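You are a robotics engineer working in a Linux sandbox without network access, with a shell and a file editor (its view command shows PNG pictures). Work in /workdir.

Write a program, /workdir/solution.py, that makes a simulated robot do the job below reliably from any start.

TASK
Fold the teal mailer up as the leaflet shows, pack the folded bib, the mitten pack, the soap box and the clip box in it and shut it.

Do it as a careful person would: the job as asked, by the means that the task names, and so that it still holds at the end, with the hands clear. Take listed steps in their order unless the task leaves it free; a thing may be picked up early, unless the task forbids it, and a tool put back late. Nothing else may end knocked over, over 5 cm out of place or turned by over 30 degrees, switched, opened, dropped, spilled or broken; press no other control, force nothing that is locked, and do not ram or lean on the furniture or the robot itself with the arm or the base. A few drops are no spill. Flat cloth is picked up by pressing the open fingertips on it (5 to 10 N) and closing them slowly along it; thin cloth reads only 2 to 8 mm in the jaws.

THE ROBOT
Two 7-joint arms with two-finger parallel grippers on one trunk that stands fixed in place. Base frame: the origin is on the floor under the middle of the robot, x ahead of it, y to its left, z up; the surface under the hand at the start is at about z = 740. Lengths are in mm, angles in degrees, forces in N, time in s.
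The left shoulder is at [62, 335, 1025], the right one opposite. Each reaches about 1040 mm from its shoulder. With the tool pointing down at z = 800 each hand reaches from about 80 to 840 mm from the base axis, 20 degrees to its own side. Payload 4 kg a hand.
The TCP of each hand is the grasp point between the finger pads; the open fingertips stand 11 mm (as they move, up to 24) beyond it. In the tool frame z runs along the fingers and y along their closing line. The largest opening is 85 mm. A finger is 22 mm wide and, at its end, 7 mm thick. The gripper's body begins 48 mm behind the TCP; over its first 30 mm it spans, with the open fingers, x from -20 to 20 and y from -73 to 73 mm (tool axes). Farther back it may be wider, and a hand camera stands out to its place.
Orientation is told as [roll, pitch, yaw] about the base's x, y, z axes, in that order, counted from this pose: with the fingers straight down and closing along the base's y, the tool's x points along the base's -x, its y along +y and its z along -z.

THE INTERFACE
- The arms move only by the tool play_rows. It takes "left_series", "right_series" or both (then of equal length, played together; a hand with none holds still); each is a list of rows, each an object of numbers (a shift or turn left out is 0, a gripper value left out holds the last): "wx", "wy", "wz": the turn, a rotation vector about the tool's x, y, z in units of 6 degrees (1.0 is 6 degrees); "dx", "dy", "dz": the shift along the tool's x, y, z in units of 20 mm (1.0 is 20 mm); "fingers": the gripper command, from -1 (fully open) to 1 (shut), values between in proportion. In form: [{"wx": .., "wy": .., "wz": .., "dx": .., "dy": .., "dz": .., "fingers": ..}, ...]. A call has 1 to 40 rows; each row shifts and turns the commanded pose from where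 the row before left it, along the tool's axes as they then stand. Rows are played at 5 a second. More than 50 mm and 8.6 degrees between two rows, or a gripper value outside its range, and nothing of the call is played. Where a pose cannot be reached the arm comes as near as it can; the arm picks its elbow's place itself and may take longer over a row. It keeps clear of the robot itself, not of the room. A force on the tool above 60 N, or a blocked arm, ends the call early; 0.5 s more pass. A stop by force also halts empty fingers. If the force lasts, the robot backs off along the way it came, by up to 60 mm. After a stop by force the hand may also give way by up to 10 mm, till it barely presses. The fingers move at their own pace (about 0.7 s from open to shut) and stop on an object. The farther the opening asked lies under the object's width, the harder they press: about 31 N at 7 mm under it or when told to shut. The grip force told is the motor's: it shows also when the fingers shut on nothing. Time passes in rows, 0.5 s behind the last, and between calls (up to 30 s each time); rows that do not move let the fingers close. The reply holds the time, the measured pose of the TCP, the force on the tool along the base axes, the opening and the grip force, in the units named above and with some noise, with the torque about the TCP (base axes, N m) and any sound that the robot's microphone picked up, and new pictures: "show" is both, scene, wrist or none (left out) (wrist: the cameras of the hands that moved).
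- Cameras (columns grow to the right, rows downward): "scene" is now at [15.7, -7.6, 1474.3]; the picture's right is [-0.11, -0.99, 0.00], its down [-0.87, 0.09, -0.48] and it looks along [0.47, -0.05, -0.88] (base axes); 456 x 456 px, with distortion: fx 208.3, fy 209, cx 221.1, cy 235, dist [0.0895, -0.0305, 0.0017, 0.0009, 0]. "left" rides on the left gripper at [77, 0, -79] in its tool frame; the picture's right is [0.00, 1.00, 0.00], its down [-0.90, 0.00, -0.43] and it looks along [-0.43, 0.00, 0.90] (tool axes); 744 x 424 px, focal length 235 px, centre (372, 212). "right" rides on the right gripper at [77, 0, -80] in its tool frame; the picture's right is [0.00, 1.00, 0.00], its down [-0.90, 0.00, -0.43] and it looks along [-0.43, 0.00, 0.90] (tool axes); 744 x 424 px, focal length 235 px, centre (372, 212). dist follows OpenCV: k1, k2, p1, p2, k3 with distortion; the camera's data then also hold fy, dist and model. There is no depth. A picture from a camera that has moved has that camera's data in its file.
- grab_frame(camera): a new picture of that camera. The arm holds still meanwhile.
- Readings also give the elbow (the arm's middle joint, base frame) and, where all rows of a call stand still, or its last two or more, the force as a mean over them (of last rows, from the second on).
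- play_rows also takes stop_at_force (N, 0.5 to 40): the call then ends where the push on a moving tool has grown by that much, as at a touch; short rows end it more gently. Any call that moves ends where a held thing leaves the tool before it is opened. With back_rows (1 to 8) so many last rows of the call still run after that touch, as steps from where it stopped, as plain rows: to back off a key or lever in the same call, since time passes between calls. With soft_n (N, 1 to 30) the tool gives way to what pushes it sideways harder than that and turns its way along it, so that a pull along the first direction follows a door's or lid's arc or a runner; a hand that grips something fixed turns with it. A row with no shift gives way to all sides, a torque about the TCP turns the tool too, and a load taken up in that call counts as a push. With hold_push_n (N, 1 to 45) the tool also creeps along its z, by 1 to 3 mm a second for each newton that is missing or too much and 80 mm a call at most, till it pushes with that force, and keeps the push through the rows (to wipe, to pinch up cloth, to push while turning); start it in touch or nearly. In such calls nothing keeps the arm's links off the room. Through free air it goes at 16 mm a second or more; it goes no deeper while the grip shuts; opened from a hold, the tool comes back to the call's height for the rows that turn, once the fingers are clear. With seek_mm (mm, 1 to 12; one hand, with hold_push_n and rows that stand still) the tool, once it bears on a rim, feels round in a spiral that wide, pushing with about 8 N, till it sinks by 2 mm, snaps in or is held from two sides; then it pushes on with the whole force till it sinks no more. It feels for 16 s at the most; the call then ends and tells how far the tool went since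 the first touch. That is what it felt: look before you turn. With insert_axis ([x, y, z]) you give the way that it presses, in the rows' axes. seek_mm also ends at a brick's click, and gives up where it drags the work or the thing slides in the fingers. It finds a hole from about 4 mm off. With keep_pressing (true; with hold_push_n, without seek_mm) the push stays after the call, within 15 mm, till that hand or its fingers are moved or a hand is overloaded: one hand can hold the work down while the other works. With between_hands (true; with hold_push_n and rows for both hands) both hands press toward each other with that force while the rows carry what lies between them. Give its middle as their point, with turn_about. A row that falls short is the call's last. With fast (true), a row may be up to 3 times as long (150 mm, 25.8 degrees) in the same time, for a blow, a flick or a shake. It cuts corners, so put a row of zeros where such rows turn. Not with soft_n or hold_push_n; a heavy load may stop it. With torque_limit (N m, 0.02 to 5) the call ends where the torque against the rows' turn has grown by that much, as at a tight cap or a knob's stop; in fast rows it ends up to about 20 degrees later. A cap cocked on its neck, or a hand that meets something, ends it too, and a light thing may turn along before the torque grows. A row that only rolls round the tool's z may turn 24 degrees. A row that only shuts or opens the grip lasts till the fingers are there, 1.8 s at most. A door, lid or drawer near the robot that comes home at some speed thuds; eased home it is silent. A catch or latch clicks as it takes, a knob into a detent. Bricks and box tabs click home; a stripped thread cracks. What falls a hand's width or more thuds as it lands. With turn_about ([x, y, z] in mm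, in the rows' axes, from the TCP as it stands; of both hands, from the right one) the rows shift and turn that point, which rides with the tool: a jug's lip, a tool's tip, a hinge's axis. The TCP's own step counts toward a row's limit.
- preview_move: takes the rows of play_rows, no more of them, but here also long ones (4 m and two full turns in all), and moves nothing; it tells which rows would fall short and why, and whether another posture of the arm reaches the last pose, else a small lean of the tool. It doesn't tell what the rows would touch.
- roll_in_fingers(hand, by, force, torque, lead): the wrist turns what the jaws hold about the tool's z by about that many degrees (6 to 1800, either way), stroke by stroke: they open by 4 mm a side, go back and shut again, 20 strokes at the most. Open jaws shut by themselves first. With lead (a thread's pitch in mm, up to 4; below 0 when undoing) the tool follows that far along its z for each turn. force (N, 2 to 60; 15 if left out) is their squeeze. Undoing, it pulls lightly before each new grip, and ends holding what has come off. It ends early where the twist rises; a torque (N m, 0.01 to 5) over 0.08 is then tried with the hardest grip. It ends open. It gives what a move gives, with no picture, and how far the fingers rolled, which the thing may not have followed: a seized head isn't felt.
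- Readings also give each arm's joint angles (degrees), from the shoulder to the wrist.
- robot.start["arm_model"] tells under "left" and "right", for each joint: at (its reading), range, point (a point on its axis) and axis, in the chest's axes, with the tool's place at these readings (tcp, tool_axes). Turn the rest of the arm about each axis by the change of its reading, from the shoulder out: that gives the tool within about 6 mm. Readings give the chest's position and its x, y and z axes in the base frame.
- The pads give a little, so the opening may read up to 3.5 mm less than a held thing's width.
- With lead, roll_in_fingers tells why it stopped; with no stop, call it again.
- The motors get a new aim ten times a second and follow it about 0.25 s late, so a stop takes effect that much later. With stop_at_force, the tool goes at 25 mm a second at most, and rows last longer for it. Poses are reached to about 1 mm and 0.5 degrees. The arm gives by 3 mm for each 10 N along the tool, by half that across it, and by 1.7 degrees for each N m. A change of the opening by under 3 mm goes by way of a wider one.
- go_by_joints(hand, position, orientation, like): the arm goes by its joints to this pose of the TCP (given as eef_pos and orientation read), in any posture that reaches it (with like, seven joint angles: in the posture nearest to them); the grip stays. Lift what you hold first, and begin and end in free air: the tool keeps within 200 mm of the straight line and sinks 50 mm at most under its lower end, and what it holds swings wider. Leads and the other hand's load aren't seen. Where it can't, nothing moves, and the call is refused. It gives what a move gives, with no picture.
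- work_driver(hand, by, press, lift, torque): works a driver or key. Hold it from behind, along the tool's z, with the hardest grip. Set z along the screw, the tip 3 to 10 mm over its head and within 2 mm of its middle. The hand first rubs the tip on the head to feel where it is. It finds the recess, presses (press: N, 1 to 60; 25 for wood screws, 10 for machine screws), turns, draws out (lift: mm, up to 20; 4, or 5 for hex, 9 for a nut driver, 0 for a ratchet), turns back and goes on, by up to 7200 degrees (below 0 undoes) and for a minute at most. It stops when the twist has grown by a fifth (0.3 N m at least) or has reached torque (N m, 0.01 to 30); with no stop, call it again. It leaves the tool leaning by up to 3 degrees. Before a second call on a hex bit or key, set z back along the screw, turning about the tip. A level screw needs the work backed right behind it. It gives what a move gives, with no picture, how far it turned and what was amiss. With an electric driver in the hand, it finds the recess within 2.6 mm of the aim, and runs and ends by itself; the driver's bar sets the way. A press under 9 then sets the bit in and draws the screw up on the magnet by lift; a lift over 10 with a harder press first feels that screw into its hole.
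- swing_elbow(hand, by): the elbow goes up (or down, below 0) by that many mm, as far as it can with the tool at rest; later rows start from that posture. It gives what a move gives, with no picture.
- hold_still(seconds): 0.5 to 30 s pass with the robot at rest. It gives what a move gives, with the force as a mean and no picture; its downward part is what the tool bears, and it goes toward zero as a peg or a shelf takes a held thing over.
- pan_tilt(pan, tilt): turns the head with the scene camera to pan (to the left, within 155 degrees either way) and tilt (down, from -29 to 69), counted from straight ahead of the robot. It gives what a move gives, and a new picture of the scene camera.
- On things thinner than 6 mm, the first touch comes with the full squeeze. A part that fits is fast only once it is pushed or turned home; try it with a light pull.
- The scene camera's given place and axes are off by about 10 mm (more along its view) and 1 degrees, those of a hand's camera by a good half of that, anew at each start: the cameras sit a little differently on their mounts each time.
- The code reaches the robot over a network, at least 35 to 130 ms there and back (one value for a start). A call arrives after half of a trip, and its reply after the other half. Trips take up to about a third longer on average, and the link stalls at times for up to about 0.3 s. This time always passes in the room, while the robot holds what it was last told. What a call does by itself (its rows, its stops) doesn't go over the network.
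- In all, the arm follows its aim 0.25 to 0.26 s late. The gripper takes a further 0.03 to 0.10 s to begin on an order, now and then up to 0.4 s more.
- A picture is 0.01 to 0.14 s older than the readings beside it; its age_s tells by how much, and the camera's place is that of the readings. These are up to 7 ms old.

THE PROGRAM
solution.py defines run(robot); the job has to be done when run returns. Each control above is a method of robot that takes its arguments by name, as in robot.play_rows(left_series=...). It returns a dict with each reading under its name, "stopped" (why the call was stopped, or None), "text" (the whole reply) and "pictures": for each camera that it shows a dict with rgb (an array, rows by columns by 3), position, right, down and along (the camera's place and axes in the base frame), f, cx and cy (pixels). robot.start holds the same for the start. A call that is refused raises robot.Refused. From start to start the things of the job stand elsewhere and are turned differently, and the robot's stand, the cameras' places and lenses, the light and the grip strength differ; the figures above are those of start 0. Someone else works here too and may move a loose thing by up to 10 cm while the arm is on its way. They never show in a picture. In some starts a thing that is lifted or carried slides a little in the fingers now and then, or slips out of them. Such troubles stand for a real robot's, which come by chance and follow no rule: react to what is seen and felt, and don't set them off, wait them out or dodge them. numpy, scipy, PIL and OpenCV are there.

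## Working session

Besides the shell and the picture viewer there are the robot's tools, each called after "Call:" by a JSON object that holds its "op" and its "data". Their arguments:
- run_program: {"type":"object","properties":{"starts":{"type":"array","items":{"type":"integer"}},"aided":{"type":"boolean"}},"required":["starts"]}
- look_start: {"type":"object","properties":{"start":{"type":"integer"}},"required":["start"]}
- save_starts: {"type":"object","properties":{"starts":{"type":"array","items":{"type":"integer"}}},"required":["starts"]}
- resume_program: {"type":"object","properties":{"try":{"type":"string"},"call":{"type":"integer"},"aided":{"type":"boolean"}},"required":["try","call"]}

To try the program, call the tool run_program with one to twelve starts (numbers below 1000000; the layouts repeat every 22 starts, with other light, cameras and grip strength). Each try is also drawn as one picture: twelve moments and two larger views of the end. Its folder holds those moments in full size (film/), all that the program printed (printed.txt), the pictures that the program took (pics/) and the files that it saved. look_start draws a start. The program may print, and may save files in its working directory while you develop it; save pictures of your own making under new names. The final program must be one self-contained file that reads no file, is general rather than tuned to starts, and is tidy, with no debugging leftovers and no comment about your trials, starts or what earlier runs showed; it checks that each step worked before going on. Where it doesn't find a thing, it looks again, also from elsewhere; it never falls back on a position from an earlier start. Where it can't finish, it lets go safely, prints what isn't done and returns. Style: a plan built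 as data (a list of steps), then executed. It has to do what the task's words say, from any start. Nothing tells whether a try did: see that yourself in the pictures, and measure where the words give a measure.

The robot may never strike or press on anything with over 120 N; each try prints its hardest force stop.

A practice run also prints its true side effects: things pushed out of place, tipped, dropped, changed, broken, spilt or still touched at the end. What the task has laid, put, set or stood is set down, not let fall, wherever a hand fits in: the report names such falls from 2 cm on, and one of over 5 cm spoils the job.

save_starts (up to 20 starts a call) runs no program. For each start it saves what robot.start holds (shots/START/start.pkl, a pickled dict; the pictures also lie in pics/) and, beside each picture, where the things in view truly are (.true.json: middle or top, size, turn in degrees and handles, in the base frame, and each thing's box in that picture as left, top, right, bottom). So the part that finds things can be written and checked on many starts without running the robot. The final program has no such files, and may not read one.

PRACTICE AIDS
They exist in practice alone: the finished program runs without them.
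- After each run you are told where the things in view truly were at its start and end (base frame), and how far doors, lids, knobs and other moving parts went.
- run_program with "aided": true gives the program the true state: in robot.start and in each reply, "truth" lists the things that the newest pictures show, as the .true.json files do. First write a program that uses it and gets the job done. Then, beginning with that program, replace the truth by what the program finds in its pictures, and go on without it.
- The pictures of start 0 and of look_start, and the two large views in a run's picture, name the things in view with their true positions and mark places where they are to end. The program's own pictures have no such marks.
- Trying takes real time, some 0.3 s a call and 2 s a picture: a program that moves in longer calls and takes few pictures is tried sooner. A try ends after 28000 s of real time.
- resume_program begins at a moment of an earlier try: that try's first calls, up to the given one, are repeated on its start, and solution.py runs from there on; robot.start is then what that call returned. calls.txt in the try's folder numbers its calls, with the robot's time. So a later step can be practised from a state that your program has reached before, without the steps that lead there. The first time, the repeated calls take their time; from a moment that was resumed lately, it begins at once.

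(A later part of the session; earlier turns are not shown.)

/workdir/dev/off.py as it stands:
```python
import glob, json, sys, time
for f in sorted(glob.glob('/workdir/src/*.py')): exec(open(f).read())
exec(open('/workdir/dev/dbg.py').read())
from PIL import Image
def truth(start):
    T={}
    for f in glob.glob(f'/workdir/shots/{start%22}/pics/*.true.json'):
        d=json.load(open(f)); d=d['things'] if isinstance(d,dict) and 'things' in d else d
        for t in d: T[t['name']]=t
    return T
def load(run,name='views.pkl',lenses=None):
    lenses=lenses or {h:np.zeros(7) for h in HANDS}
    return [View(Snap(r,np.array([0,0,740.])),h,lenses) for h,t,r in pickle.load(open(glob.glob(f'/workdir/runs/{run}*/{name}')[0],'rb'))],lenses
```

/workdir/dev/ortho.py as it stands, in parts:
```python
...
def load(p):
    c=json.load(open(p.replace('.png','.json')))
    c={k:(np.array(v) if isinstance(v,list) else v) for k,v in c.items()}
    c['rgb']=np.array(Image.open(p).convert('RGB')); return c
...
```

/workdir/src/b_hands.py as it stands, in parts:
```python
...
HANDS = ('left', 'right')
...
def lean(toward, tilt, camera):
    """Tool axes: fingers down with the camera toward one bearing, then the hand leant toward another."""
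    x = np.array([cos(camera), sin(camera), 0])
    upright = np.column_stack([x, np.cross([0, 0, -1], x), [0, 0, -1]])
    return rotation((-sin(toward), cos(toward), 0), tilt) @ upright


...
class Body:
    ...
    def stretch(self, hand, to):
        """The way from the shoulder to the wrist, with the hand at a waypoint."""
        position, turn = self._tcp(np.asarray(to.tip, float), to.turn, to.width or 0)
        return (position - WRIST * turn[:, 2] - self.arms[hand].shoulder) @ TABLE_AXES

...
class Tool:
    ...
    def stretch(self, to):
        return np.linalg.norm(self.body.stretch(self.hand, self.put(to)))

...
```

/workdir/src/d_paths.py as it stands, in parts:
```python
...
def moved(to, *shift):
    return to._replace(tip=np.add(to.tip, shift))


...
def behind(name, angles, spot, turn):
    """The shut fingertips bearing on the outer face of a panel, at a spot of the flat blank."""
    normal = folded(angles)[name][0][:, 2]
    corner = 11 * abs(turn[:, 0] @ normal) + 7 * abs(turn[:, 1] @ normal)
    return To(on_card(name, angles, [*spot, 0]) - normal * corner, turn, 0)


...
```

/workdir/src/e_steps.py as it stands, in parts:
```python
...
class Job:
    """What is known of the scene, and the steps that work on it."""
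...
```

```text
truly, at the end (base frame, mm): teal mailer middle [522.0, -24.0, 741.0], turned -91.0 degrees; folded bib middle [525.0, 37.0, 751.0], turned 179.0 degrees; teal mailer inside top [526.0, -25.0, 743.0], turned -91.0 degrees; mitten pack middle [530.0, -84.0, 751.0], turned 0.0 degrees; soap box middle [552.0, -23.0, 752.0], turned -91.0 degrees; clip box middle [504.0, -26.0, 751.0], turned 89.0 degrees; teal mailer left wall top middle [523.0, 76.0, 805.0], turned to 89.8 degrees (shut 90.0, open 0.0); teal mailer right wall top middle [521.0, -125.0, 804.0], turned to 91.3 degrees (shut 90.0, open 0.0); teal mailer left outer wall middle [523.0, 79.0, 773.0], turned to 89.6 degrees (shut 90.0, open 0.0); teal mailer right outer wall middle [520.0, -128.0, 773.0], turned to 89.6 degrees (shut 90.0, open 0.0); teal mailer left lid wing middle [523.0, 65.0, 779.0], turned to 95.3 degrees (shut 90.0, open 0.0); teal mailer right lid wing middle [521.0, -116.0, 779.0], turned to 90.9 degrees (shut 90.0, open 0.0); teal mailer right inner wall middle [521.0, -121.0, 773.0], turned to 88.1 degrees (shut 90.0, open 0.0); teal mailer right front ear middle [487.0, -124.0, 772.0], turned to 89.5 degrees (shut 90.0, open 0.0); teal mailer lid middle [522.0, -24.0, 802.0], turned to 91.0 degrees (shut 90.0, open 0.0); teal mailer front wall middle [461.0, -24.0, 773.0], turned to 89.1 degrees (shut 90.0, open 0.0)
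truly, parts that move: teal mailer left front ear turns from 90 (shut) to 0 (open) degrees: -0 at the start, -0 to 153.4 on the way, 89.6 at the end; teal mailer left wall top turns from 90 (shut) to 0 (open) degrees: 0 at the start, -0.5 to 99.4 on the way, 89.8 at the end; teal mailer left inner wall turns from 90 (shut) to 0 (open) degrees: 0 at the start, 0 to 109.9 on the way, 89.5 at the end; teal mailer left outer wall turns from 90 (shut) to 0 (open) degrees: -0 at the start, -0.1 to 90.4 on the way, 89.6 at the end; teal mailer right inner wall turns from 90 (shut) to 0 (open) degrees: 0 at the start, 0 to 109.6 on the way, 88.1 at the end; teal mailer right wall top turns from 90 (shut) to 0 (open) degrees: 0 at the start, 0 to 99.3 on the way, 91.3 at the end; teal mailer front wall turns from 90 (shut) to 0 (open) degrees: 0 at the start, 0 to 89.9 on the way, 89.1 at the end; teal mailer right front ear turns from 90 (shut) to 0 (open) degrees: -0 at the start, -0 to 153.4 on the way, 89.5 at the end
The mailer is folded, packed and shut.

start 133: the program ran to its end; ended at 1421 s after 475 calls; force stops 0; side effects: none; picture: runs/088_start133/film.png
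truly, at the start (base frame, mm): teal mailer middle [592.0, -10.0, 741.0], turned -126.0 degrees; folded bib middle [777.0, 320.0, 748.0], turned -109.0 degrees; teal mailer inside top [596.0, -13.0, 743.0], turned -126.0 degrees; mitten pack middle [556.0, 374.0, 748.0], turned -51.0 degrees; soap box middle [564.0, -260.0, 749.0], turned -29.0 degrees; clip box middle [558.0, -346.0, 748.0], turned -23.0 degrees; teal mailer left front ear middle [593.0, 146.0, 741.0], turned to -0.0 degrees (shut 90.0, open 0.0); teal mailer front wall middle [518.0, 43.0, 741.0], turned to 0.0 degrees (shut 90.0, open 0.0); teal mailer left outer wall middle [671.0, 99.0, 741.0], turned to -0.0 degrees (shut 90.0, open 0.0); teal mailer left wall top middle [691.0, 128.0, 741.0], turned to 0.0 degrees (shut 90.0, open 0.0); teal mailer right inner wall middle [474.0, -176.0, 741.0], turned to 0.0 degrees (shut 90.0, open 0.0); teal mailer right wall top middle [494.0, -149.0, 741.0], turned to 0.0 degrees (shut 90.0, open 0.0); teal mailer left inner wall middle [711.0, 156.0, 741.0], turned to 0.0 degrees (shut 90.0, open 0.0); teal mailer right front ear middle [445.0, -61.0, 741.0], turned to -0.0 degrees (shut 90.0, open 0.0); teal mailer right outer wall middle [514.0, -120.0, 741.0], turned to -0.0 degrees (shut 90.0, open 0.0); teal mailer right back ear middle [592.0, -166.0, 741.0], turned to 0.0 degrees (shut 90.0, open 0.0)
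truly, at the end (base frame, mm): teal mailer middle [522.0, 15.0, 741.0], turned -91.0 degrees; folded bib middle [528.0, 72.0, 751.0], turned 179.0 degrees; teal mailer inside top [526.0, 15.0, 743.0], turned -91.0 degrees; mitten pack middle [529.0, -46.0, 751.0], turned 179.0 degrees; soap box middle [551.0, 12.0, 752.0], turned 88.0 degrees; clip box middle [503.0, 13.0, 751.0], turned 86.0 degrees; teal mailer left wall top middle [523.0, 115.0, 804.0], turned to 92.9 degrees (shut 90.0, open 0.0); teal mailer right wall top middle [521.0, -85.0, 804.0], turned to 93.3 degrees (shut 90.0, open 0.0); teal mailer left outer wall middle [523.0, 119.0, 773.0], turned to 89.6 degrees (shut 90.0, open 0.0); teal mailer right outer wall middle [521.0, -88.0, 773.0], turned to 89.6 degrees (shut 90.0, open 0.0); teal mailer left lid wing middle [524.0, 105.0, 779.0], turned to 95.2 degrees (shut 90.0, open 0.0); teal mailer right lid wing middle [521.0, -75.0, 779.0], turned to 93.8 degrees (shut 90.0, open 0.0); teal mailer right front ear middle [485.0, -85.0, 773.0], turned to 89.5 degrees (shut 90.0, open 0.0); teal mailer right inner wall middle [521.0, -81.0, 773.0], turned to 86.1 degrees (shut 90.0, open 0.0); teal mailer lid middle [522.0, 15.0, 802.0], turned to 91.0 degrees (shut 90.0, open 0.0); teal mailer back wall middle [582.0, 14.0, 773.0], turned to 91.2 degrees (shut 90.0, open 0.0)
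truly, parts that move: teal mailer left front ear turns from 90 (shut) to 0 (open) degrees: -0 at the start, -0 to 150.7 on the way, 89.7 at the end; teal mailer front wall turns from 90 (shut) to 0 (open) degrees: 0 at the start, 0 to 89.8 on the way, 86.5 at the end; teal mailer left outer wall turns from 90 (shut) to 0 (open) degrees: -0 at the start, -0.7 to 90.4 on the way, 89.6 at the end; teal mailer left wall top turns from 90 (shut) to 0 (open) degrees: 0 at the start, -0.5 to 99.4 on the way, 92.9 at the end; teal mailer right inner wall turns from 90 (shut) to 0 (open) degrees: 0 at the start, 0 to 98.9 on the way, 86.1 at the end; teal mailer right wall top turns from 90 (shut) to 0 (open) degrees: 0 at the start, 0 to 99.2 on the way, 93.3 at the end; teal mailer left inner wall turns from 90 (shut) to 0 (open) degrees: 0 at the start, 0 to 99.3 on the way, 86.4 at the end; teal mailer right front ear turns from 90 (shut) to 0 (open) degrees: -0 at the start, -0 to 150.6 on the way, 89.5 at the end
The mailer is folded, packed and shut.

start 134: the program ran to its end; ended at 1519 s after 505 calls; force stops 0; side effects: none; picture: runs/088_start134/film.png
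truly, at the start (base frame, mm): teal mailer middle [525.0, 111.0, 741.0], turned -96.0 degrees; folded bib middle [780.0, 312.0, 748.0], turned 17.0 degrees; teal mailer inside top [529.0, 111.0, 743.0], turned -96.0 degrees; mitten pack middle [753.0, 444.0, 748.0], turned 39.0 degrees; soap box middle [781.0, -232.0, 749.0], turned 75.0 degrees; clip box middle [684.0, -184.0, 748.0], turned -49.0 degrees; teal mailer right inner wall middle [505.0, -92.0, 741.0], turned to 0.0 degrees (shut 90.0, open 0.0); teal mailer right wall top middle [508.0, -58.0, 741.0], turned to 0.0 degrees (shut 90.0, open 0.0); teal mailer left inner wall middle [545.0, 314.0, 741.0], turned to 0.0 degrees (shut 90.0, open 0.0); teal mailer left wall top middle [542.0, 280.0, 741.0], turned to 0.0 degrees (shut 90.0, open 0.0); teal mailer right outer wall middle [512.0, -23.0, 741.0], turned to -0.0 degrees (shut 90.0, open 0.0); teal mailer right back ear middle [603.0, -24.0, 741.0], turned to 0.0 degrees (shut 90.0, open 0.0); teal mailer left outer wall middle [538.0, 246.0, 741.0], turned to -0.0 degrees (shut 90.0, open 0.0); teal mailer right front ear middle [422.0, -6.0, 741.0], turned to -0.0 degrees (shut 90.0, open 0.0); teal mailer left back ear middle [628.0, 229.0, 741.0], turned to 0.0 degrees (shut 90.0, open 0.0); teal mailer left front ear middle [447.0, 246.0, 741.0], turned to -0.0 degrees (shut 90.0, open 0.0)
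truly, at the end (base frame, mm): teal mailer middle [517.0, 53.0, 741.0], turned -91.0 degrees; folded bib middle [526.0, 111.0, 751.0], turned -2.0 degrees; teal mailer inside top [521.0, 53.0, 743.0], turned -91.0 degrees; mitten pack middle [520.0, -7.0, 751.0], turned -2.0 degrees; soap box middle [546.0, 52.0, 752.0], turned 90.0 degrees; clip box middle [499.0, 53.0, 751.0], turned 88.0 degrees; teal mailer left wall top middle [519.0, 153.0, 804.0], turned to 92.2 degrees (shut 90.0, open 0.0); teal mailer right wall top middle [515.0, -47.0, 805.0], turned to 89.4 degrees (shut 90.0, open 0.0); teal mailer left outer wall middle [519.0, 156.0, 773.0], turned to 89.6 degrees (shut 90.0, open 0.0); teal mailer right outer wall middle [515.0, -51.0, 773.0], turned to 89.6 degrees (shut 90.0, open 0.0); teal mailer left lid wing middle [519.0, 145.0, 779.0], turned to 90.7 degrees (shut 90.0, open 0.0); teal mailer right lid wing middle [515.0, -39.0, 779.0], turned to 90.5 degrees (shut 90.0, open 0.0); teal mailer right front ear middle [479.0, -46.0, 774.0], turned to 89.5 degrees (shut 90.0, open 0.0); teal mailer right inner wall middle [515.0, -43.0, 774.0], turned to 90.0 degrees (shut 90.0, open 0.0); teal mailer lid middle [517.0, 53.0, 802.0], turned to 90.9 degrees (shut 90.0, open 0.0); blue plug middle [582.0, -505.0, 746.0], turned -90.0 degrees
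truly, parts that move: teal mailer right inner wall turns from 90 (shut) to 0 (open) degrees: 0 at the start, 0 to 109.9 on the way, 90 at the end; teal mailer right wall top turns from 90 (shut) to 0 (open) degrees: 0 at the start, 0 to 98.5 on the way, 89.4 at the end; teal mailer left inner wall turns from 90 (shut) to 0 (open) degrees: 0 at the start, 0 to 109.3 on the way, 87.1 at the end; teal mailer left wall top turns from 90 (shut) to 0 (open) degrees: 0 at the start, -0.5 to 99.1 on the way, 92.2 at the end; teal mailer right outer wall turns from 90 (shut) to 0 (open) degrees: -0 at the start, -0 to 90.4 on the way, 89.6 at the end; teal mailer right back ear turns from 90 (shut) to 0 (open) degrees: 0 at the start, -40.8 to 148.2 on the way, 89.5 at the end; teal mailer left outer wall turns from 90 (shut) to 0 (open) degrees: -0 at the start, -0.1 to 90.4 on the way, 89.6 at the end; teal mailer right front ear turns from 90 (shut) to 0 (open) degrees: -0 at the start, -0 to 149.6 on the way, 89.5 at the end
The mailer is folded, packed and shut.

start 201: the program ran to its end; ended at 914 s after 254 calls; force stops 0; side effects: none; picture: runs/088_start201/film.png
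truly, at the start (base frame, mm): teal mailer middle [507.0, -370.0, 741.0], turned -140.0 degrees; folded bib middle [701.0, -105.0, 748.0], turned -30.0 degrees; teal mailer inside top [510.0, -373.0, 743.0], turned -140.0 degrees; mitten pack middle [888.0, -422.0, 748.0], turned 55.0 degrees; soap box middle [205.0, -693.0, 749.0], turned 28.0 degrees; clip box middle [278.0, -568.0, 748.0], turned 51.0 degrees; teal mailer right wall top middle [376.0, -478.0, 741.0], turned to 0.0 degrees (shut 90.0, open 0.0); teal mailer right inner wall middle [350.0, -500.0, 741.0], turned to 0.0 degrees (shut 90.0, open 0.0); teal mailer right outer wall middle [403.0, -456.0, 741.0], turned to -0.0 degrees (shut 90.0, open 0.0); teal mailer right back ear middle [467.0, -521.0, 741.0], turned to 0.0 degrees (shut 90.0, open 0.0); teal mailer right front ear middle [352.0, -381.0, 741.0], turned to -0.0 degrees (shut 90.0, open 0.0); teal mailer left front ear middle [547.0, -219.0, 741.0], turned to -0.0 degrees (shut 90.0, open 0.0); teal mailer right lid wing middle [535.0, -585.0, 741.0], turned to 0.0 degrees (shut 90.0, open 0.0); teal mailer back wall middle [566.0, -441.0, 741.0], turned to -0.0 degrees (shut 90.0, open 0.0); teal mailer front wall middle [449.0, -299.0, 741.0], turned to 0.0 degrees (shut 90.0, open 0.0); teal mailer lid middle [624.0, -511.0, 741.0], turned to -0.0 degrees (shut 90.0, open 0.0)
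truly, at the end (base frame, mm): teal mailer middle [565.0, -239.0, 741.0], turned -87.0 degrees; folded bib middle [569.0, -686.0, 748.0], turned 90.0 degrees; teal mailer inside top [569.0, -239.0, 743.0], turned -87.0 degrees; mitten pack middle [888.0, -422.0, 748.0], turned 55.0 degrees; soap box middle [205.0, -693.0, 749.0], turned 28.0 degrees; clip box middle [278.0, -568.0, 748.0], turned 51.0 degrees; teal mailer left inner wall middle [557.0, -62.0, 810.0], turned to 1.3 degrees (shut 90.0, open 0.0); teal mailer right inner wall middle [574.0, -417.0, 809.0], turned to 1.2 degrees (shut 90.0, open 0.0); teal mailer left lid wing middle [645.0, -120.0, 862.0], turned to 0.2 degrees (shut 90.0, open 0.0); teal mailer right lid wing middle [656.0, -350.0, 862.0], turned to 0.1 degrees (shut 90.0, open 0.0); teal mailer left wall top middle [558.0, -86.0, 786.0], turned to 1.3 degrees (shut 90.0, open 0.0); teal mailer right wall top middle [573.0, -392.0, 785.0], turned to 1.2 degrees (shut 90.0, open 0.0); teal mailer tuck flap middle [667.0, -234.0, 946.0], turned to 0.8 degrees (shut 90.0, open 0.0); teal mailer left outer wall middle [559.0, -112.0, 763.0], turned to 41.8 degrees (shut 90.0, open 0.0); teal mailer right front ear middle [515.0, -341.0, 782.0], turned to 89.6 degrees (shut 90.0, open 0.0); teal mailer left front ear middle [505.0, -142.0, 782.0], turned to 90.0 degrees (shut 90.0, open 0.0)
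truly, parts that move: teal mailer right wall top turns from 90 (shut) to 0 (open) degrees: 0 at the start, -0.1 to 8 on the way, 1.2 at the end; teal mailer right inner wall turns from 90 (shut) to 0 (open) degrees: 0 at the start, 0 to 7.1 on the way, 1.2 at the end; teal mailer right outer wall turns from 90 (shut) to 0 (open) degrees: -0 at the start, -0 to 42.3 on the way, 40.8 at the end; teal mailer right back ear turns from 90 (shut) to 0 (open) degrees: 0 at the start, -48.1 to 151 on the way, 90 at the end; teal mailer right front ear turns from 90 (shut) to 0 (open) degrees: -0 at the start, -0 to 150.2 on the way, 89.6 at the end; teal mailer left front ear turns from 90 (shut) to 0 (open) degrees: -0 at the start, -0 to 150.9 on the way, 90 at the end; teal mailer right lid wing turns from 90 (shut) to 0 (open) degrees: 0 at the start, 0 to 0.2 on the way, 0.1 at the end; teal mailer back wall turns from 90 (shut) to 0 (open) degrees: -0 at the start, -0 to 153 on the way, 78.5 at the end
Could not roll the left side wall in: the left hand cannot reach where it should go.
Not done: roll the left side wall in; pass the front wall to the left hand; roll the right side wall in; let go of the front wall; pack the folded bib; pack the mitten pack; pack the soap box; pack the clip box; hold the front wall; fold the left wing in; let go of the front wall; hold the front wall; fold the right wing in; bend the tuck flap; slide the mailer to where the lid is in easy reach; let go of the front wall; shut the lid

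start 136: the program ran to its end; ended at 1621 s after 526 calls; force stops 0; side effects: none; picture: runs/088_start136/film.png
truly, at the start (base frame, mm): teal mailer middle [521.0, 4.0, 741.0], turned -104.0 degrees; folded bib middle [800.0, 197.0, 748.0], turned 98.0 degrees; teal mailer inside top [524.0, 3.0, 743.0], turned -104.0 degrees; mitten pack middle [626.0, 332.0, 748.0], turned -22.0 degrees; soap box middle [503.0, -457.0, 749.0], turned -31.0 degrees; clip box middle [572.0, -364.0, 748.0], turned 160.0 degrees; teal mailer left front ear middle [464.0, 149.0, 741.0], turned to -0.0 degrees (shut 90.0, open 0.0); teal mailer left inner wall middle [572.0, 201.0, 741.0], turned to 0.0 degrees (shut 90.0, open 0.0); teal mailer left wall top middle [563.0, 168.0, 741.0], turned to 0.0 degrees (shut 90.0, open 0.0); teal mailer left outer wall middle [554.0, 134.0, 741.0], turned to -0.0 degrees (shut 90.0, open 0.0); teal mailer left back ear middle [640.0, 104.0, 741.0], turned to 0.0 degrees (shut 90.0, open 0.0); teal mailer front wall middle [432.0, 26.0, 741.0], turned to 0.0 degrees (shut 90.0, open 0.0); teal mailer right inner wall middle [470.0, -194.0, 741.0], turned to 0.0 degrees (shut 90.0, open 0.0); teal mailer right wall top middle [478.0, -161.0, 741.0], turned to 0.0 degrees (shut 90.0, open 0.0); teal mailer right back ear middle [577.0, -142.0, 741.0], turned to 0.0 degrees (shut 90.0, open 0.0); teal mailer right outer wall middle [487.0, -127.0, 741.0], turned to -0.0 degrees (shut 90.0, open 0.0)
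truly, at the end (base frame, mm): teal mailer middle [513.0, -8.0, 741.0], turned -92.0 degrees; folded bib middle [522.0, 49.0, 751.0], turned 178.0 degrees; teal mailer inside top [517.0, -8.0, 743.0], turned -92.0 degrees; mitten pack middle [515.0, -70.0, 751.0], turned 178.0 degrees; soap box middle [541.0, -9.0, 752.0], turned 89.0 degrees; clip box middle [496.0, -8.0, 751.0], turned -92.0 degrees; teal mailer left wall top middle [516.0, 92.0, 804.0], turned to 91.2 degrees (shut 90.0, open 0.0); teal mailer right wall top middle [510.0, -108.0, 805.0], turned to 89.9 degrees (shut 90.0, open 0.0); teal mailer left outer wall middle [516.0, 95.0, 773.0], turned to 89.6 degrees (shut 90.0, open 0.0); teal mailer right outer wall middle [509.0, -111.0, 773.0], turned to 89.6 degrees (shut 90.0, open 0.0); teal mailer left lid wing middle [516.0, 82.0, 779.0], turned to 95.2 degrees (shut 90.0, open 0.0); teal mailer right lid wing middle [510.0, -98.0, 779.0], turned to 94.1 degrees (shut 90.0, open 0.0); teal mailer right front ear middle [474.0, -107.0, 773.0], turned to 89.5 degrees (shut 90.0, open 0.0); teal mailer right inner wall middle [510.0, -104.0, 774.0], turned to 89.5 degrees (shut 90.0, open 0.0); teal mailer right back ear middle [542.0, -109.0, 771.0], turned to 89.5 degrees (shut 90.0, open 0.0); teal mailer lid middle [513.0, -8.0, 802.0], turned to 91.0 degrees (shut 90.0, open 0.0)
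truly, parts that move: teal mailer left front ear turns from 90 (shut) to 0 (open) degrees: -0 at the start, -0 to 157.7 on the way, 89.6 at the end; teal mailer left inner wall turns from 90 (shut) to 0 (open) degrees: 0 at the start, 0 to 109.4 on the way, 88.1 at the end; teal mailer left wall top turns from 90 (shut) to 0 (open) degrees: 0 at the start, -0.5 to 98.4 on the way, 91.2 at the end; teal mailer left outer wall turns from 90 (shut) to 0 (open) degrees: -0 at the start, -0 to 90.4 on the way, 89.6 at the end; teal mailer left back ear turns from 90 (shut) to 0 (open) degrees: 0 at the start, -37.5 to 143.7 on the way, 89.5 at the end; teal mailer front wall turns from 90 (shut) to 0 (open) degrees: 0 at the start, 0 to 89.8 on the way, 87.1 at the end; teal mailer right inner wall turns from 90 (shut) to 0 (open) degrees: 0 at the start, 0 to 109.8 on the way, 89.5 at the end; teal mailer right wall top turns from 90 (shut) to 0 (open) degrees: 0 at the start, -0.1 to 98.5 on the way, 89.9 at the end
The mailer is folded, packed and shut.
```

```bash
cd /workdir; tail -32 runs/088_start201/calls.txt; cat dev/dry.py; cat dev/replay.py | head -40; ls runs/088_start201/pics | tail -8
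```

```text
223 825.7 s play_rows
224 826.8 s play_rows
225 828.4 s play_rows
226 829.8 s play_rows
227 831.6 s play_rows
228 833.1 s play_rows
229 848.0 s go_by_joints
230 848.1 s grab_frame
231 850.7 s play_rows
232 854.6 s go_by_joints
233 857.4 s play_rows
234 861.5 s play_rows
235 864.3 s play_rows
236 871.3 s play_rows
237 872.9 s play_rows
238 874.0 s hold_still
239 875.8 s play_rows
240 879.5 s go_by_joints
241 879.5 s grab_frame
242 882.5 s play_rows
243 884.3 s play_rows
244 888.6 s go_by_joints
245 890.8 s play_rows
246 892.1 s play_rows
247 893.9 s play_rows
248 895.5 s play_rows
249 896.6 s hold_still
250 898.0 s play_rows
251 900.5 s go_by_joints
252 902.4 s play_rows
253 903.6 s play_rows
254 914.3 s go_by_joints
"""kinematic dry run: python dev/dry.py LAYOUT"""
exec(open('/workdir/dev/replay.py').read())
LAY=int(sys.argv[1]); st=pickle.load(open(f'/workdir/shots/{LAY}/start.pkl','rb')); st.setdefault('arm_model',ARM_MODEL)
class Mock:
    class Refused(Exception): pass
    def __init__(s):
        s.start=st; s.r={k:v for k,v in st.items() if k!='pictures'}; s.r['text']=''
        s.arms={h:Arm(st['arm_model'][h],np.array(st['chest position'])) for h in HANDS}
        s.q={h:np.array(st[h+'_joint angles'],float) for h in HANDS}; s.notes=[]; s.low=[]
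        s.p={h:(np.array(st[h+'_eef_pos'],float),Rotation.from_euler('xyz',st[h+'_orientation'],degrees=True).as_matrix()@TOOL_AT_REST) for h in HANDS}
    def track(s,h,p,R):
        a=s.arms[h]; q=s.q[h]
        for _ in range(25):
            e,J=a._miss(q,p,R)
            if abs(e).max()<3e-4: break
            free=np.ones(7)
            for _ in range(3):
                Jf=J*free; d=np.degrees(Jf.T@np.linalg.solve(Jf@Jf.T+1e-3*np.eye(6),e))
                free=free*~(((q+d)>a.range[:,1])|((q+d)<a.range[:,0]))
            q=np.clip(q+d*min(1,15/max(abs(d).max(),1e-9)),*a.range.T)
        s.q[h]=q; s.p[h]=(p,R); d=np.linalg.norm(p-WRIST*R[:,2]-a.shoulder)
        lim=[f'j{i+1}={q[i]:.0f}' for i in range(7) if min(q[i]-a.range[i,0],a.range[i,1]-q[i])<3]
        err=np.linalg.norm(e[:3])*300+np.degrees(np.linalg.norm(e[3:]))
        if d>722 or d<255 or err>1.5 or lim: s.notes.append((h,round(d),round(err),tuple(lim),((p-[0,0,740])@TABLE_AXES).round().tolist()))
        s.r[h+'_eef_pos']=p.tolist(); s.r[h+'_orientation']=Rotation.from_matrix(R@TOOL_AT_REST).as_euler('xyz',degrees=True).tolist(); s.r[h+'_joint angles']=q.tolist()
        w=[s.p[k][0]-np.outer([0,100,200,300],s.p[k][1][:,2]) for k in HANDS]; gap=np.linalg.norm(w[0][:,None]-w[1],axis=-1).min()
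        if gap<135: s.notes.append(('GAP',round(gap)))
    def play_rows(s,**k):
        for h in HANDS:
            for row in k.get(h+'_series',[]):
                p,R=s.p[h]; g=lambda *n:np.array([row.get(x,0) for x in n])
                s.track(h,p+R@g('dx','dy','dz')*20,R@Rotation.from_rotvec(g('wx','wy','wz')*6,degrees=True).as_matrix())
                if 'fingers' in row: s.r[h+'_width']=(1-row['fingers'])*42.5
                p,R=s.p[h]; w=s.r[h+'_width']; tip=p+R[:,2]*finger_reach(w); parts=gripper_parts(w)
                fing=np.array([(x,y,0) for x in(-11,11) for y in(-w/2-7,w/2+7)])
                lo=[(tip+q@R.T)[:,2].min()-job.body.origin[2] for q in [fing]+parts[:2]+[np.vstack([parts[i] for i in(3,4,6,7)])]]
                if (lo[0]<4.5 or min(lo[1:])<8) and 'hold_push_n' not in k: s.low.append(np.round(lo,1).tolist())
        s.flush('rows'); return dict(s.r)
    def go_by_joints(s,hand,position,orientation,like):
        s.q[hand]=np.array(like); s.track(hand,np.array(position),Rotation.from_euler('xyz',orientation,degrees=True).as_matrix()@TOOL_AT_REST); s.flush('jump'); return dict(s.r)
    def hold_still(s,seconds): return dict(s.r)
    def flush(s,what):
        if s.notes:
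            fr=[f.name for f in traceback.extract_stack()[:-2] if f.name not in('go','call','<module>','jump')]
            print('   ',what,'/'.join(fr[-3:]),len(s.notes),s.notes[0],s.notes[-1] if len(s.notes)>1 else '')
        if s.low: print('    LOW','/'.join([f.name for f in traceback.extract_stack()[:-2] if f.name not in('go','call','<module>','jump')][-2:]),len(s.low),np.min(s.low,0))
        s.notes=[]; s.low=[]
robot=Mock(); job=Job(robot); T=truth(LAY)
job.place=tplace(T['teal mailer']); job.goods={n:tplace(T[n]) if n in T else np.array([693,205,130.]) for n in GOODS}
job.edge=np.array([264,402.3,-45]) if LAY==3 else np.array([job.place[0],float(sys.argv[2]),0])
e=seen_from(job.edge,TABLE_GRID); job.bare=(e[...,1]>0)&(e[...,1]<560)&(e[...,0]>(-375 if LAY==3 else -520))&(e[...,0]<600)&~((abs(e[...,0])<200)&(e[...,1]>440))
if LAY==3: job.bare=pickle.load(open('/workdir/dev/bare3.pkl','rb'))
View=lambda *a:None
def fitted(s,views,place,expected): s.angles={**s.angles,**expected}; return True
Job.fitted=fitted; Job.holds=lambda s,g:True
Card.fit=lambda s,v,p,a,*x,**k:(p,a); Card.support=lambda *a:np.ones(99)
def touch(s,tip,force): s.go(To(s.tip+(np.asarray(tip)-s.tip)*0.6)); return True
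Tool.touch=touch
def grip(s,width=0):
    s.go(To(width=width)); return 9 if traceback.extract_stack()[-2].name=='seat_tabs' else width or 3
Tool.grip=grip
st_=Job.seat_tabs; Job.seat_tabs=staticmethod(lambda t:st_(t) or True)
def find_good(views,name,frame,reach,floor=0):
    if floor:
        sl=SLOTS[name]; spot=sl.place if 'arrange' in [f.name for f in traceback.extract_stack()] else sl.spot
        return np.r_[laid(job.place,[*spot,0])[:2],job.place[2]+90-sl.jaws],1
    return job.goods[name],1
for i,(what,step,*a) in list(enumerate(PLAN))[1:]:
    print(i,what,job.place.round(),*( [job.station,job.home,job.goods] if i==2 else []))
    if i in(14,): job.angles['back']=80
    if i==16: job.angles['back']=80
    step(job,*a)
job.clear_hands()
exec(open('/workdir/dev/off.py').read())
def loadv(run, n):
    d=pickle.load(open(glob.glob(f'/workdir/runs/{run}*/v{n:03d}.pkl')[0],'rb'))
    job=Job.__new__(Job); job.card=Card(); job.place=d['place']; job.angles=d['angles']; job.locked=d['locked']; job.lenses=d['lenses']; job.goods=d['goods']
    v=View(Snap(d['reading'],d['origin']),d['hand'],d['lenses'])
    T={t['name']:t for t in d['reading'].get('truth',[])}
    true={ab(k[12:]):t['now'] for k,t in T.items() if 'now' in t}
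    return job,v,T,true
def show(job,true): return ' '.join(f"{short(n)}={job.angles.get(n,0):.0f}"+(f"/{true[n]:.0f}" if n in true else '') for n in PANELS if (n in job.angles and n not in job.locked) or (n in true and abs(true[n]-job.angles.get(n,0))>4))
def overlay(job,v,name,angles=None,place=None,scale=2):
    im=np.clip(v.rgb*190,0,255).astype(np.uint8); im[v.hidden]=im[v.hidden]*0.7
    im=cv2.resize(im,None,fx=scale,fy=scale,interpolation=cv2.INTER_CUBIC)
    _,px,n=job.card.borders(v,job.place if place is None else place,angles or job.angles)
    d=job.card._drop(v,px,n,np.array([-0.7,0,0.7])).max(1)
    for p,dd in zip(px,d): cv2.circle(im,tuple(np.round((p+0.5)*scale-0.5).astype(int)),1,(255,255,0) if dd>0.04 else (255,0,0),-1)
    Image.fromarray(im).save(name)
244_right.json
244_right.png
255_right.json
255_right.png
268_left.json
268_left.png
280_left.json
280_left.png
```

View /workdir/runs/088_start201/film.png

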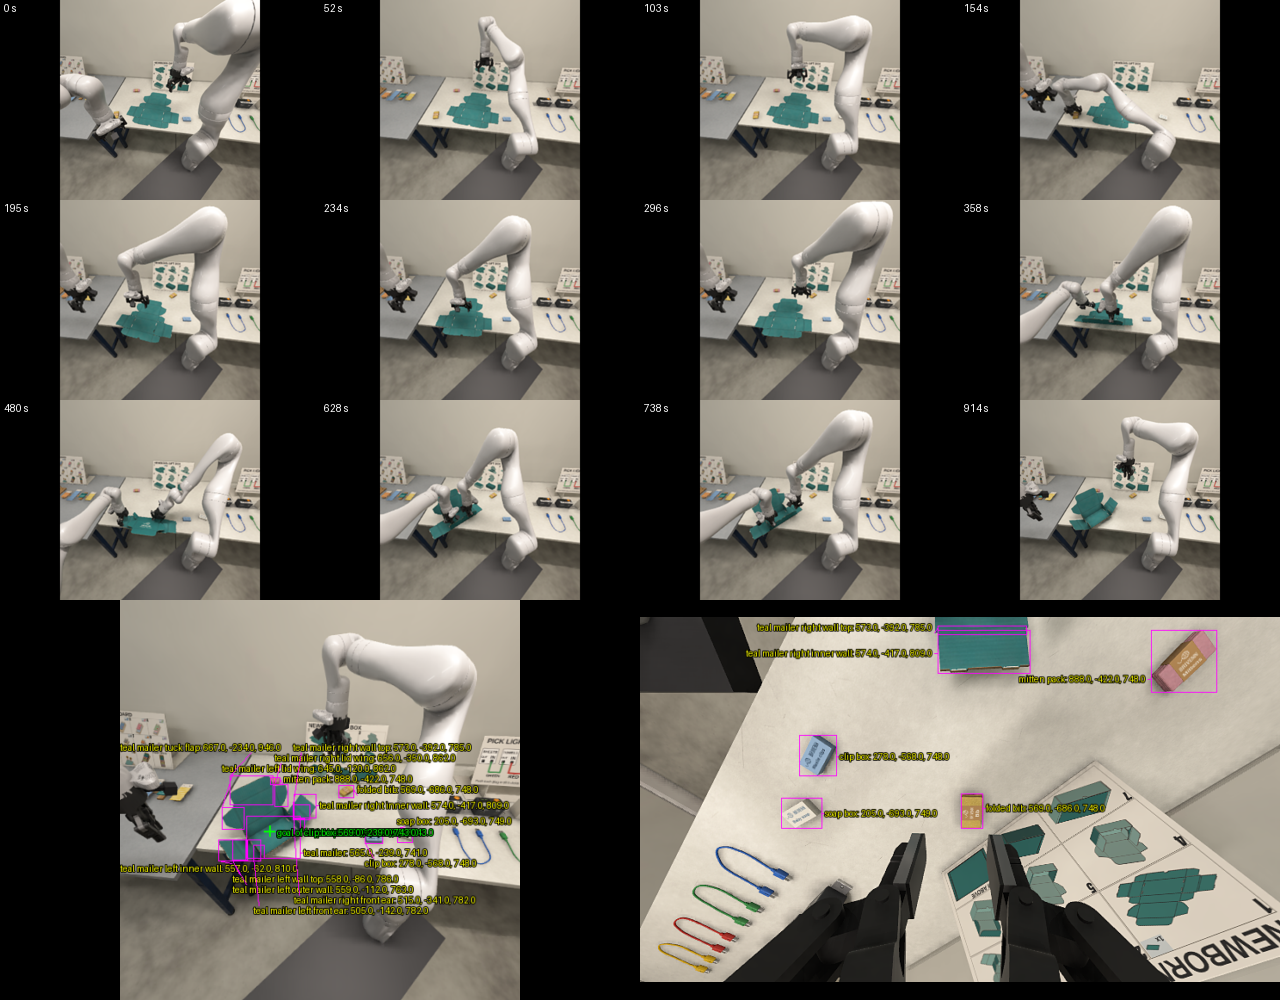

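```bash
cd /workdir; timeout 500 python dev/dry.py 3 | grep -v "LOW" | cut -c1-230; cat > /tmp/t.py <<'P'
exec(open('/workdir/dev/replay.py').read())
st=pickle.load(open('/workdir/shots/3/start.pkl','rb')); st.setdefault('arm_model',ARM_MODEL)
class R: start=st
job=Job(R); job.place=np.array([239,565,3.])
for hand in HANDS:
  tool=job.tool(hand)
  for nm,turn in (('0,32',lean(0,32,180)),('-30,32',lean(-30,32,180)),('-30,40',lean(-30,40,180)),('0,45',lean(0,45,180)),('-20,45',lean(-20,45,160)),('-20,55',lean(-20,55,160))):
    for back in (78,84):
        start=moved(behind('tuck',{'back':back},(70,272),turn),0,35,0); end=behind('tuck',{'back':89},(70,276),turn)
        print(hand,nm,back,[round(tool.stretch(t)) for t in (moved(start,130,0,20),start,end,moved(end,0,50,0),moved(end,160,50,20))], start.tip)
P
python /tmp/t.py
```

```text
1 set aside goods that lie in the way [370. 507. -50.]
    rows clear_way/set_aside/pick 1 ('right', 247, 0, ('j4=143',), [430.0, 265.0, 74.0]) 
2 slide the blank to the table edge [370. 507. -50.] [260. 477. -45.] [260.  530.8  -0. ] {'folded bib': array([684., 572., 180.]), 'mitten pack': array([422., 888., 145.]), 'soap box': array([693., 205., 130.]), 'clip box': array
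3 calibrate the hand cameras [260. 477. -45.]
    jump calibrate/view/fly 1 ('left', 712, 0, ('j7=174',), [88.0, 537.0, 301.0]) 
4 crease the front and back walls [260. 477. -45.]
    rows crease_walls 3 ('right', 264, 0, ('j4=142',), [281.0, 345.0, 63.0]) ('right', 245, 0, ('j4=145',), [272.0, 336.0, 58.0])
    rows crease_walls 6 ('right', 245, 0, ('j4=145',), [272.0, 336.0, 58.0]) ('right', 256, 0, ('j4=143',), [257.0, 321.0, 98.0])
5 stand the back and front walls up [280. 457. -45.]
6 fold the left back ear in [260. 531.  -0.]
7 fold the left front ear in [260. 531.  -0.]
8 pass the front wall to the left hand [260. 531.  -0.]
9 fold the right back ear in [260. 531.  -0.]
    rows bend 14 ('right', 724, 0, (), [449.0, 641.0, 65.0]) ('right', 347, 0, ('j7=172',), [352.0, 538.0, 59.0])
    rows bend 4 ('right', 340, 0, ('j7=172',), [333.0, 548.0, 59.0]) ('right', 346, 0, ('j7=172',), [327.0, 555.0, 59.0])
    rows bend 10 ('right', 346, 0, ('j7=172',), [327.0, 555.0, 59.0]) ('right', 413, 0, ('j7=173',), [395.0, 535.0, 71.0])
10 fold the right front ear in [260. 531.  -0.]
11 raise the right side wall [260. 531.  -0.]
12 pass the front wall to the right hand [260. 531.  -0.]
13 raise the left side wall [260. 531.  -0.]
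14 roll the left side wall in [260. 531.  -0.]
    rows roll_side/true_back_wall 2 ('left', 730, 0, (), [177.0, 672.0, 228.0]) ('left', 724, 0, (), [177.0, 664.0, 229.0])
15 pass the front wall to the left hand [260. 531.  -0.]
16 roll the right side wall in [260. 531.  -0.]
    rows roll_side 29 ('right', 500, 0, ('j7=-173',), [415.0, 531.0, 121.0]) ('right', 477, 0, ('j7=-174',), [348.0, 531.0, 42.0])
    rows roll_side 3 ('right', 476, 0, ('j7=-174',), [352.0, 531.0, 39.0]) ('right', 476, 0, ('j7=-174',), [352.0, 531.0, 39.0])
    rows roll_side/<lambda>/seat_tabs 13 ('right', 476, 0, ('j7=-173',), [352.0, 531.0, 37.0]) ('right', 477, 0, ('j7=-173',), [360.0, 531.0, 38.0])
    rows <lambda>/seat_tabs/grip 1 ('right', 477, 0, ('j7=-173',), [360.0, 531.0, 38.0]) 
    rows roll_side/<lambda>/seat_tabs 9 ('right', 476, 0, ('j7=-173',), [360.0, 531.0, 36.0]) ('right', 476, 0, ('j7=-173',), [360.0, 531.0, 35.0])
    rows roll_side/<lambda>/seat_tabs 11 ('right', 476, 0, ('j7=-173',), [360.0, 531.0, 35.0]) ('right', 491, 0, ('j7=-173',), [360.0, 531.0, 109.0])
    rows roll_side/<lambda>/seat_tabs 1 ('right', 488, 0, ('j7=-173',), [360.0, 531.0, 98.0]) 
    rows <lambda>/seat_tabs/touch 1 ('right', 483, 0, ('j7=-173',), [360.0, 531.0, 74.0]) 
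    rows roll_side/<lambda>/seat_tabs 1 ('right', 488, 0, ('j7=-173',), [360.0, 531.0, 98.0]) 
    rows <lambda>/seat_tabs/touch 1 ('right', 482, 0, ('j7=-173',), [360.0, 531.0, 70.0]) 
    rows roll_side/<lambda>/seat_tabs 1 ('right', 488, 0, ('j7=-173',), [360.0, 531.0, 98.0]) 
    rows <lambda>/seat_tabs/touch 2 ('right', 484, 0, ('j7=-173',), [360.0, 531.0, 82.0]) ('right', 481, 0, ('j7=-173',), [360.0, 531.0, 65.0])
    rows seat_tabs/rise/drift 3 ('right', 487, 0, ('j7=-173',), [360.0, 531.0, 95.0]) ('right', 505, 0, ('j7=-174',), [360.0, 531.0, 154.0])
    rows fly/rise/drift 6 ('right', 515, 0, ('j7=-174',), [360.0, 531.0, 180.0]) ('right', 580, 0, ('j7=-174',), [360.0, 531.0, 312.0])
    rows roll_side/view/fly 4 ('right', 580, 0, ('j7=-174',), [360.0, 531.0, 313.0]) ('right', 573, 0, ('j7=-174',), [360.0, 531.0, 299.0])
17 let go of the front wall [260. 531.  -0.]
18 pack the folded bib [260. 531.  -0.]
    rows pack/arrange/push_out 5 ('left', 725, 0, (), [251.0, 510.0, 153.0]) ('GAP', 111)
    rows pack/arrange/push_out 24 ('left', 738, 2, ('j4=3',), [269.0, 529.0, 95.0]) ('GAP', 118)
    rows pack/arrange/push_out 5 ('left', 728, 0, (), [264.0, 529.0, 40.0]) ('GAP', 132)
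19 pack the mitten pack [260. 531.  -0.]
    rows fly/rise/drift 2 ('right', 505, 0, ('j7=-173',), [286.0, 517.0, 279.0]) ('right', 524, 0, ('j7=-174',), [286.0, 517.0, 309.0])
    rows in_mailer/view/fly 2 ('right', 522, 0, ('j7=-174',), [286.0, 518.0, 305.0]) ('right', 519, 0, ('j7=-174',), [286.0, 519.0, 299.0])
    rows pack/arrange/push_out 3 ('GAP', 130) ('GAP', 112)
    rows pack/arrange/push_out 12 ('GAP', 111) ('GAP', 119)
    rows pack/arrange/push_out 3 ('GAP', 123) ('GAP', 132)
20 pack the soap box [260. 531.  -0.]
    rows pack 5 ('right', 382, 0, ('j7=-173',), [329.0, 518.0, 109.0]) ('right', 419, 0, ('j7=-173',), [262.0, 552.0, 101.0])
    rows pack 2 ('right', 397, 0, ('j7=-173',), [262.0, 528.0, 104.0]) ('right', 392, 0, ('j7=-174',), [262.0, 516.0, 124.0])
    rows fly/rise/drift 6 ('right', 403, 0, ('j7=-175',), [262.0, 516.0, 154.0]) ('right', 483, 0, ('j7=-175',), [262.0, 516.0, 303.0])
    rows in_mailer/view/fly 1 ('right', 482, 0, ('j7=-174',), [262.0, 517.0, 299.0]) 
21 pack the clip box [260. 531.  -0.]
22 hold the front wall [260. 531.  -0.]
23 fold the left wing in [260. 531.  -0.]
24 let go of the front wall [260. 531.  -0.]
25 hold the front wall [260. 531.  -0.]
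26 fold the right wing in [260. 531.  -0.]
27 bend the tuck flap [260. 531.  -0.]
    rows bend_tuck 32 ('GAP', 132) ('GAP', 126)
    rows bend_tuck 4 ('GAP', 125) ('GAP', 125)
    rows fly/rise/drift 3 ('GAP', 123) ('GAP', 133)
    rows inspect/view/fly 2 ('GAP', 131) ('GAP', 129)
28 slide the mailer to where the lid is in easy reach [260. 531.  -0.]
29 let go of the front wall [220. 571.  -0.]
30 shut the lid [220. 571.  -0.]
left 0,32 78 [695, 740, 681, 722, 666] [ 70.  148.7 206.3]
left 0,32 84 [676, 723, 681, 722, 666] [ 70.  126.5 210.8]
left -30,32 78 [626, 681, 628, 665, 597] [ 70.  148.6 206.3]
left -30,32 84 [609, 666, 628, 665, 597] [ 70.  126.7 210.7]
left -30,40 78 [588, 641, 586, 624, 559] [ 70.  149.  206.2]
left -30,40 84 [571, 625, 586, 624, 559] [ 70.  127.  210.7]
left 0,45 78 [664, 703, 639, 682, 636] [ 70.  149.1 206.2]
left 0,45 84 [645, 684, 639, 682, 636] [ 70.  126.7 210.7]
left -20,45 78 [593, 639, 581, 622, 567] [ 70.  148.1 206.4]
left -20,45 84 [576, 622, 581, 622, 567] [ 70.  127.3 210.7]
left -20,55 78 [559, 601, 541, 583, 533] [ 70.  147.3 206.6]
left -20,55 84 [541, 584, 541, 583, 533] [ 70.  126.7 210.7]
right 0,32 78 [761, 712, 646, 691, 755] [ 70.  148.7 206.3]
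right 0,32 84 [743, 693, 646, 691, 755] [ 70.  126.5 210.8]
right -30,32 78 [675, 625, 561, 606, 671] [ 70.  148.6 206.3]
right -30,32 84 [658, 607, 561, 606, 671] [ 70.  126.7 210.7]
right -30,40 78 [666, 609, 545, 589, 663] [ 70.  149.  206.2]
right -30,40 84 [649, 590, 545, 589, 663] [ 70.  127.  210.7]
right 0,45 78 [775, 718, 651, 696, 770] [ 70.  149.1 206.2]
right 0,45 84 [757, 698, 651, 696, 770] [ 70.  126.7 210.7]
right -20,45 78 [699, 639, 576, 620, 699] [ 70.  148.1 206.4]
right -20,45 84 [683, 621, 576, 620, 699] [ 70.  127.3 210.7]
right -20,55 78 [697, 630, 568, 612, 698] [ 70.  147.3 206.6]
right -20,55 84 [681, 613, 568, 612, 698] [ 70.  126.7 210.7]
```

```bash
cd /workdir; for d in runs/08[015]_start{3,25,47,69,91,113,135,157,179} runs/07*_start{3,25,47,69,91,113,135}; do [ -f $d/log.txt ] && { echo $d; grep "FIT\|STEP" $d/log.txt | grep -o "STEP [0-9]*\|Ba=[-0-9/]*" | tr '\n' ' ' | cut -c1-420; echo; }; done 2>/dev/null; echo; for d in runs/085*; do sed -n '/STEP 13/,/STEP 15/p' $d/log.txt | grep -o "STEP [0-9]*\|Ba=[-0-9/]*" | tr '\n' ' '; echo; done
```

```text
runs/080_start91
STEP 0 

runs/081_start113
STEP 0 STEP 1 STEP 2 STEP 3 STEP 4 Ba=23 STEP 5 Ba=93 Ba=87 STEP 6 Ba=79 STEP 7 Ba=79 STEP 8 Ba=80 STEP 9 Ba=73 STEP 10 Ba=73 STEP 11 Ba=74 STEP 12 Ba=76 STEP 13 Ba=78 STEP 14 Ba=90 STEP 15 STEP 16 STEP 17 STEP 18 STEP 19 

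runs/081_start135
STEP 0 STEP 1 STEP 2 STEP 3 STEP 4 Ba=23 STEP 5 Ba=91 Ba=88 STEP 6 Ba=77 STEP 7 Ba=79 Ba=80 STEP 8 Ba=80 STEP 9 Ba=73 STEP 10 Ba=78 Ba=78 STEP 11 Ba=78 STEP 12 Ba=76 STEP 13 Ba=76 STEP 14 Ba=90 STEP 15 STEP 16 STEP 17 STEP 18 STEP 19 STEP 20 STEP 21 STEP 22 STEP 23 STEP 24 STEP 25 STEP 26 STEP 27 STEP 28 STEP 29 STEP 30 

runs/085_start179
STEP 0 STEP 1 STEP 2 STEP 3 STEP 4 Ba=23/23 STEP 5 Ba=93/92 Ba=88/87 STEP 6 Ba=79/78 STEP 7 Ba=79/79 STEP 8 Ba=79/79 STEP 9 Ba=74/74 STEP 10 Ba=74/74 STEP 11 Ba=74/75 STEP 12 Ba=75/76 STEP 13 Ba=77/78 STEP 14 Ba=90/89 STEP 15 STEP 16 STEP 17 STEP 18 STEP 19 STEP 20 STEP 21 STEP 22 STEP 23 STEP 24 STEP 25 STEP 26 STEP 27 STEP 28 STEP 29 STEP 30 

runs/071_start25
STEP 0 STEP 1 STEP 2 STEP 3 STEP 4 Ba=23/23 STEP 5 Ba=89/88 Ba=82/82 STEP 6 Ba=71/72 STEP 7 Ba=73/73 STEP 8 Ba=73/74 STEP 9 

runs/072_start25
STEP 9 

runs/073_start25
STEP 9 Ba=71/72 STEP 10 Ba=71/72 STEP 11 Ba=72/73 STEP 12 Ba=72/73 STEP 13 Ba=74/75 STEP 14 Ba=92/92 Ba=85/84 Ba=92/91 Ba=87/86 Ba=87/86 Ba=87/86 

runs/074_start25
STEP 14 Ba=92/92 

runs/075_start25
STEP 14 Ba=92/92 

runs/076_start25
STEP 14 Ba=92/92 

runs/077_start25
STEP 14 Ba=91/90 STEP 15 STEP 16 STEP 17 STEP 18 STEP 19 

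runs/078_start25
STEP 14 Ba=90/90 STEP 15 STEP 16 STEP 17 STEP 18 STEP 19 STEP 20 STEP 21 STEP 22 STEP 23 STEP 24 STEP 25 STEP 26 STEP 27 STEP 28 STEP 29 

runs/079_start25
STEP 28 STEP 29 STEP 30 

runs/071_start69
STEP 0 STEP 1 STEP 2 STEP 3 STEP 4 Ba=25/26 STEP 5 Ba=91/90 Ba=86/86 STEP 6 Ba=76/76 STEP 7 Ba=77/77 STEP 8 Ba=77/77 STEP 9 


STEP 13 Ba=76/77 STEP 14 Ba=90/90 STEP 15 
STEP 13 Ba=75/75 STEP 14 Ba=89/89 STEP 15 
STEP 13 Ba=74/75 STEP 14 Ba=89/89 STEP 15 
STEP 13 Ba=75/75 STEP 14 Ba=89/89 STEP 15 
STEP 13 Ba=74/75 STEP 14 Ba=90/89 STEP 15 
STEP 13 Ba=75/76 STEP 14 Ba=90/90 STEP 15 
STEP 13 Ba=78/78 STEP 14 Ba=90/89 STEP 15 
STEP 13 Ba=72/73 STEP 14 Ba=90/90 STEP 15 
STEP 13 Ba=73/74 STEP 14 Ba=89/89 STEP 15 
STEP 13 Ba=79/79 STEP 14 Ba=91/90 STEP 15 
STEP 13 Ba=77/78 STEP 14 Ba=90/89 STEP 15 
STEP 13 Ba=74/76 STEP 14 Ba=90/89 STEP 15 
```

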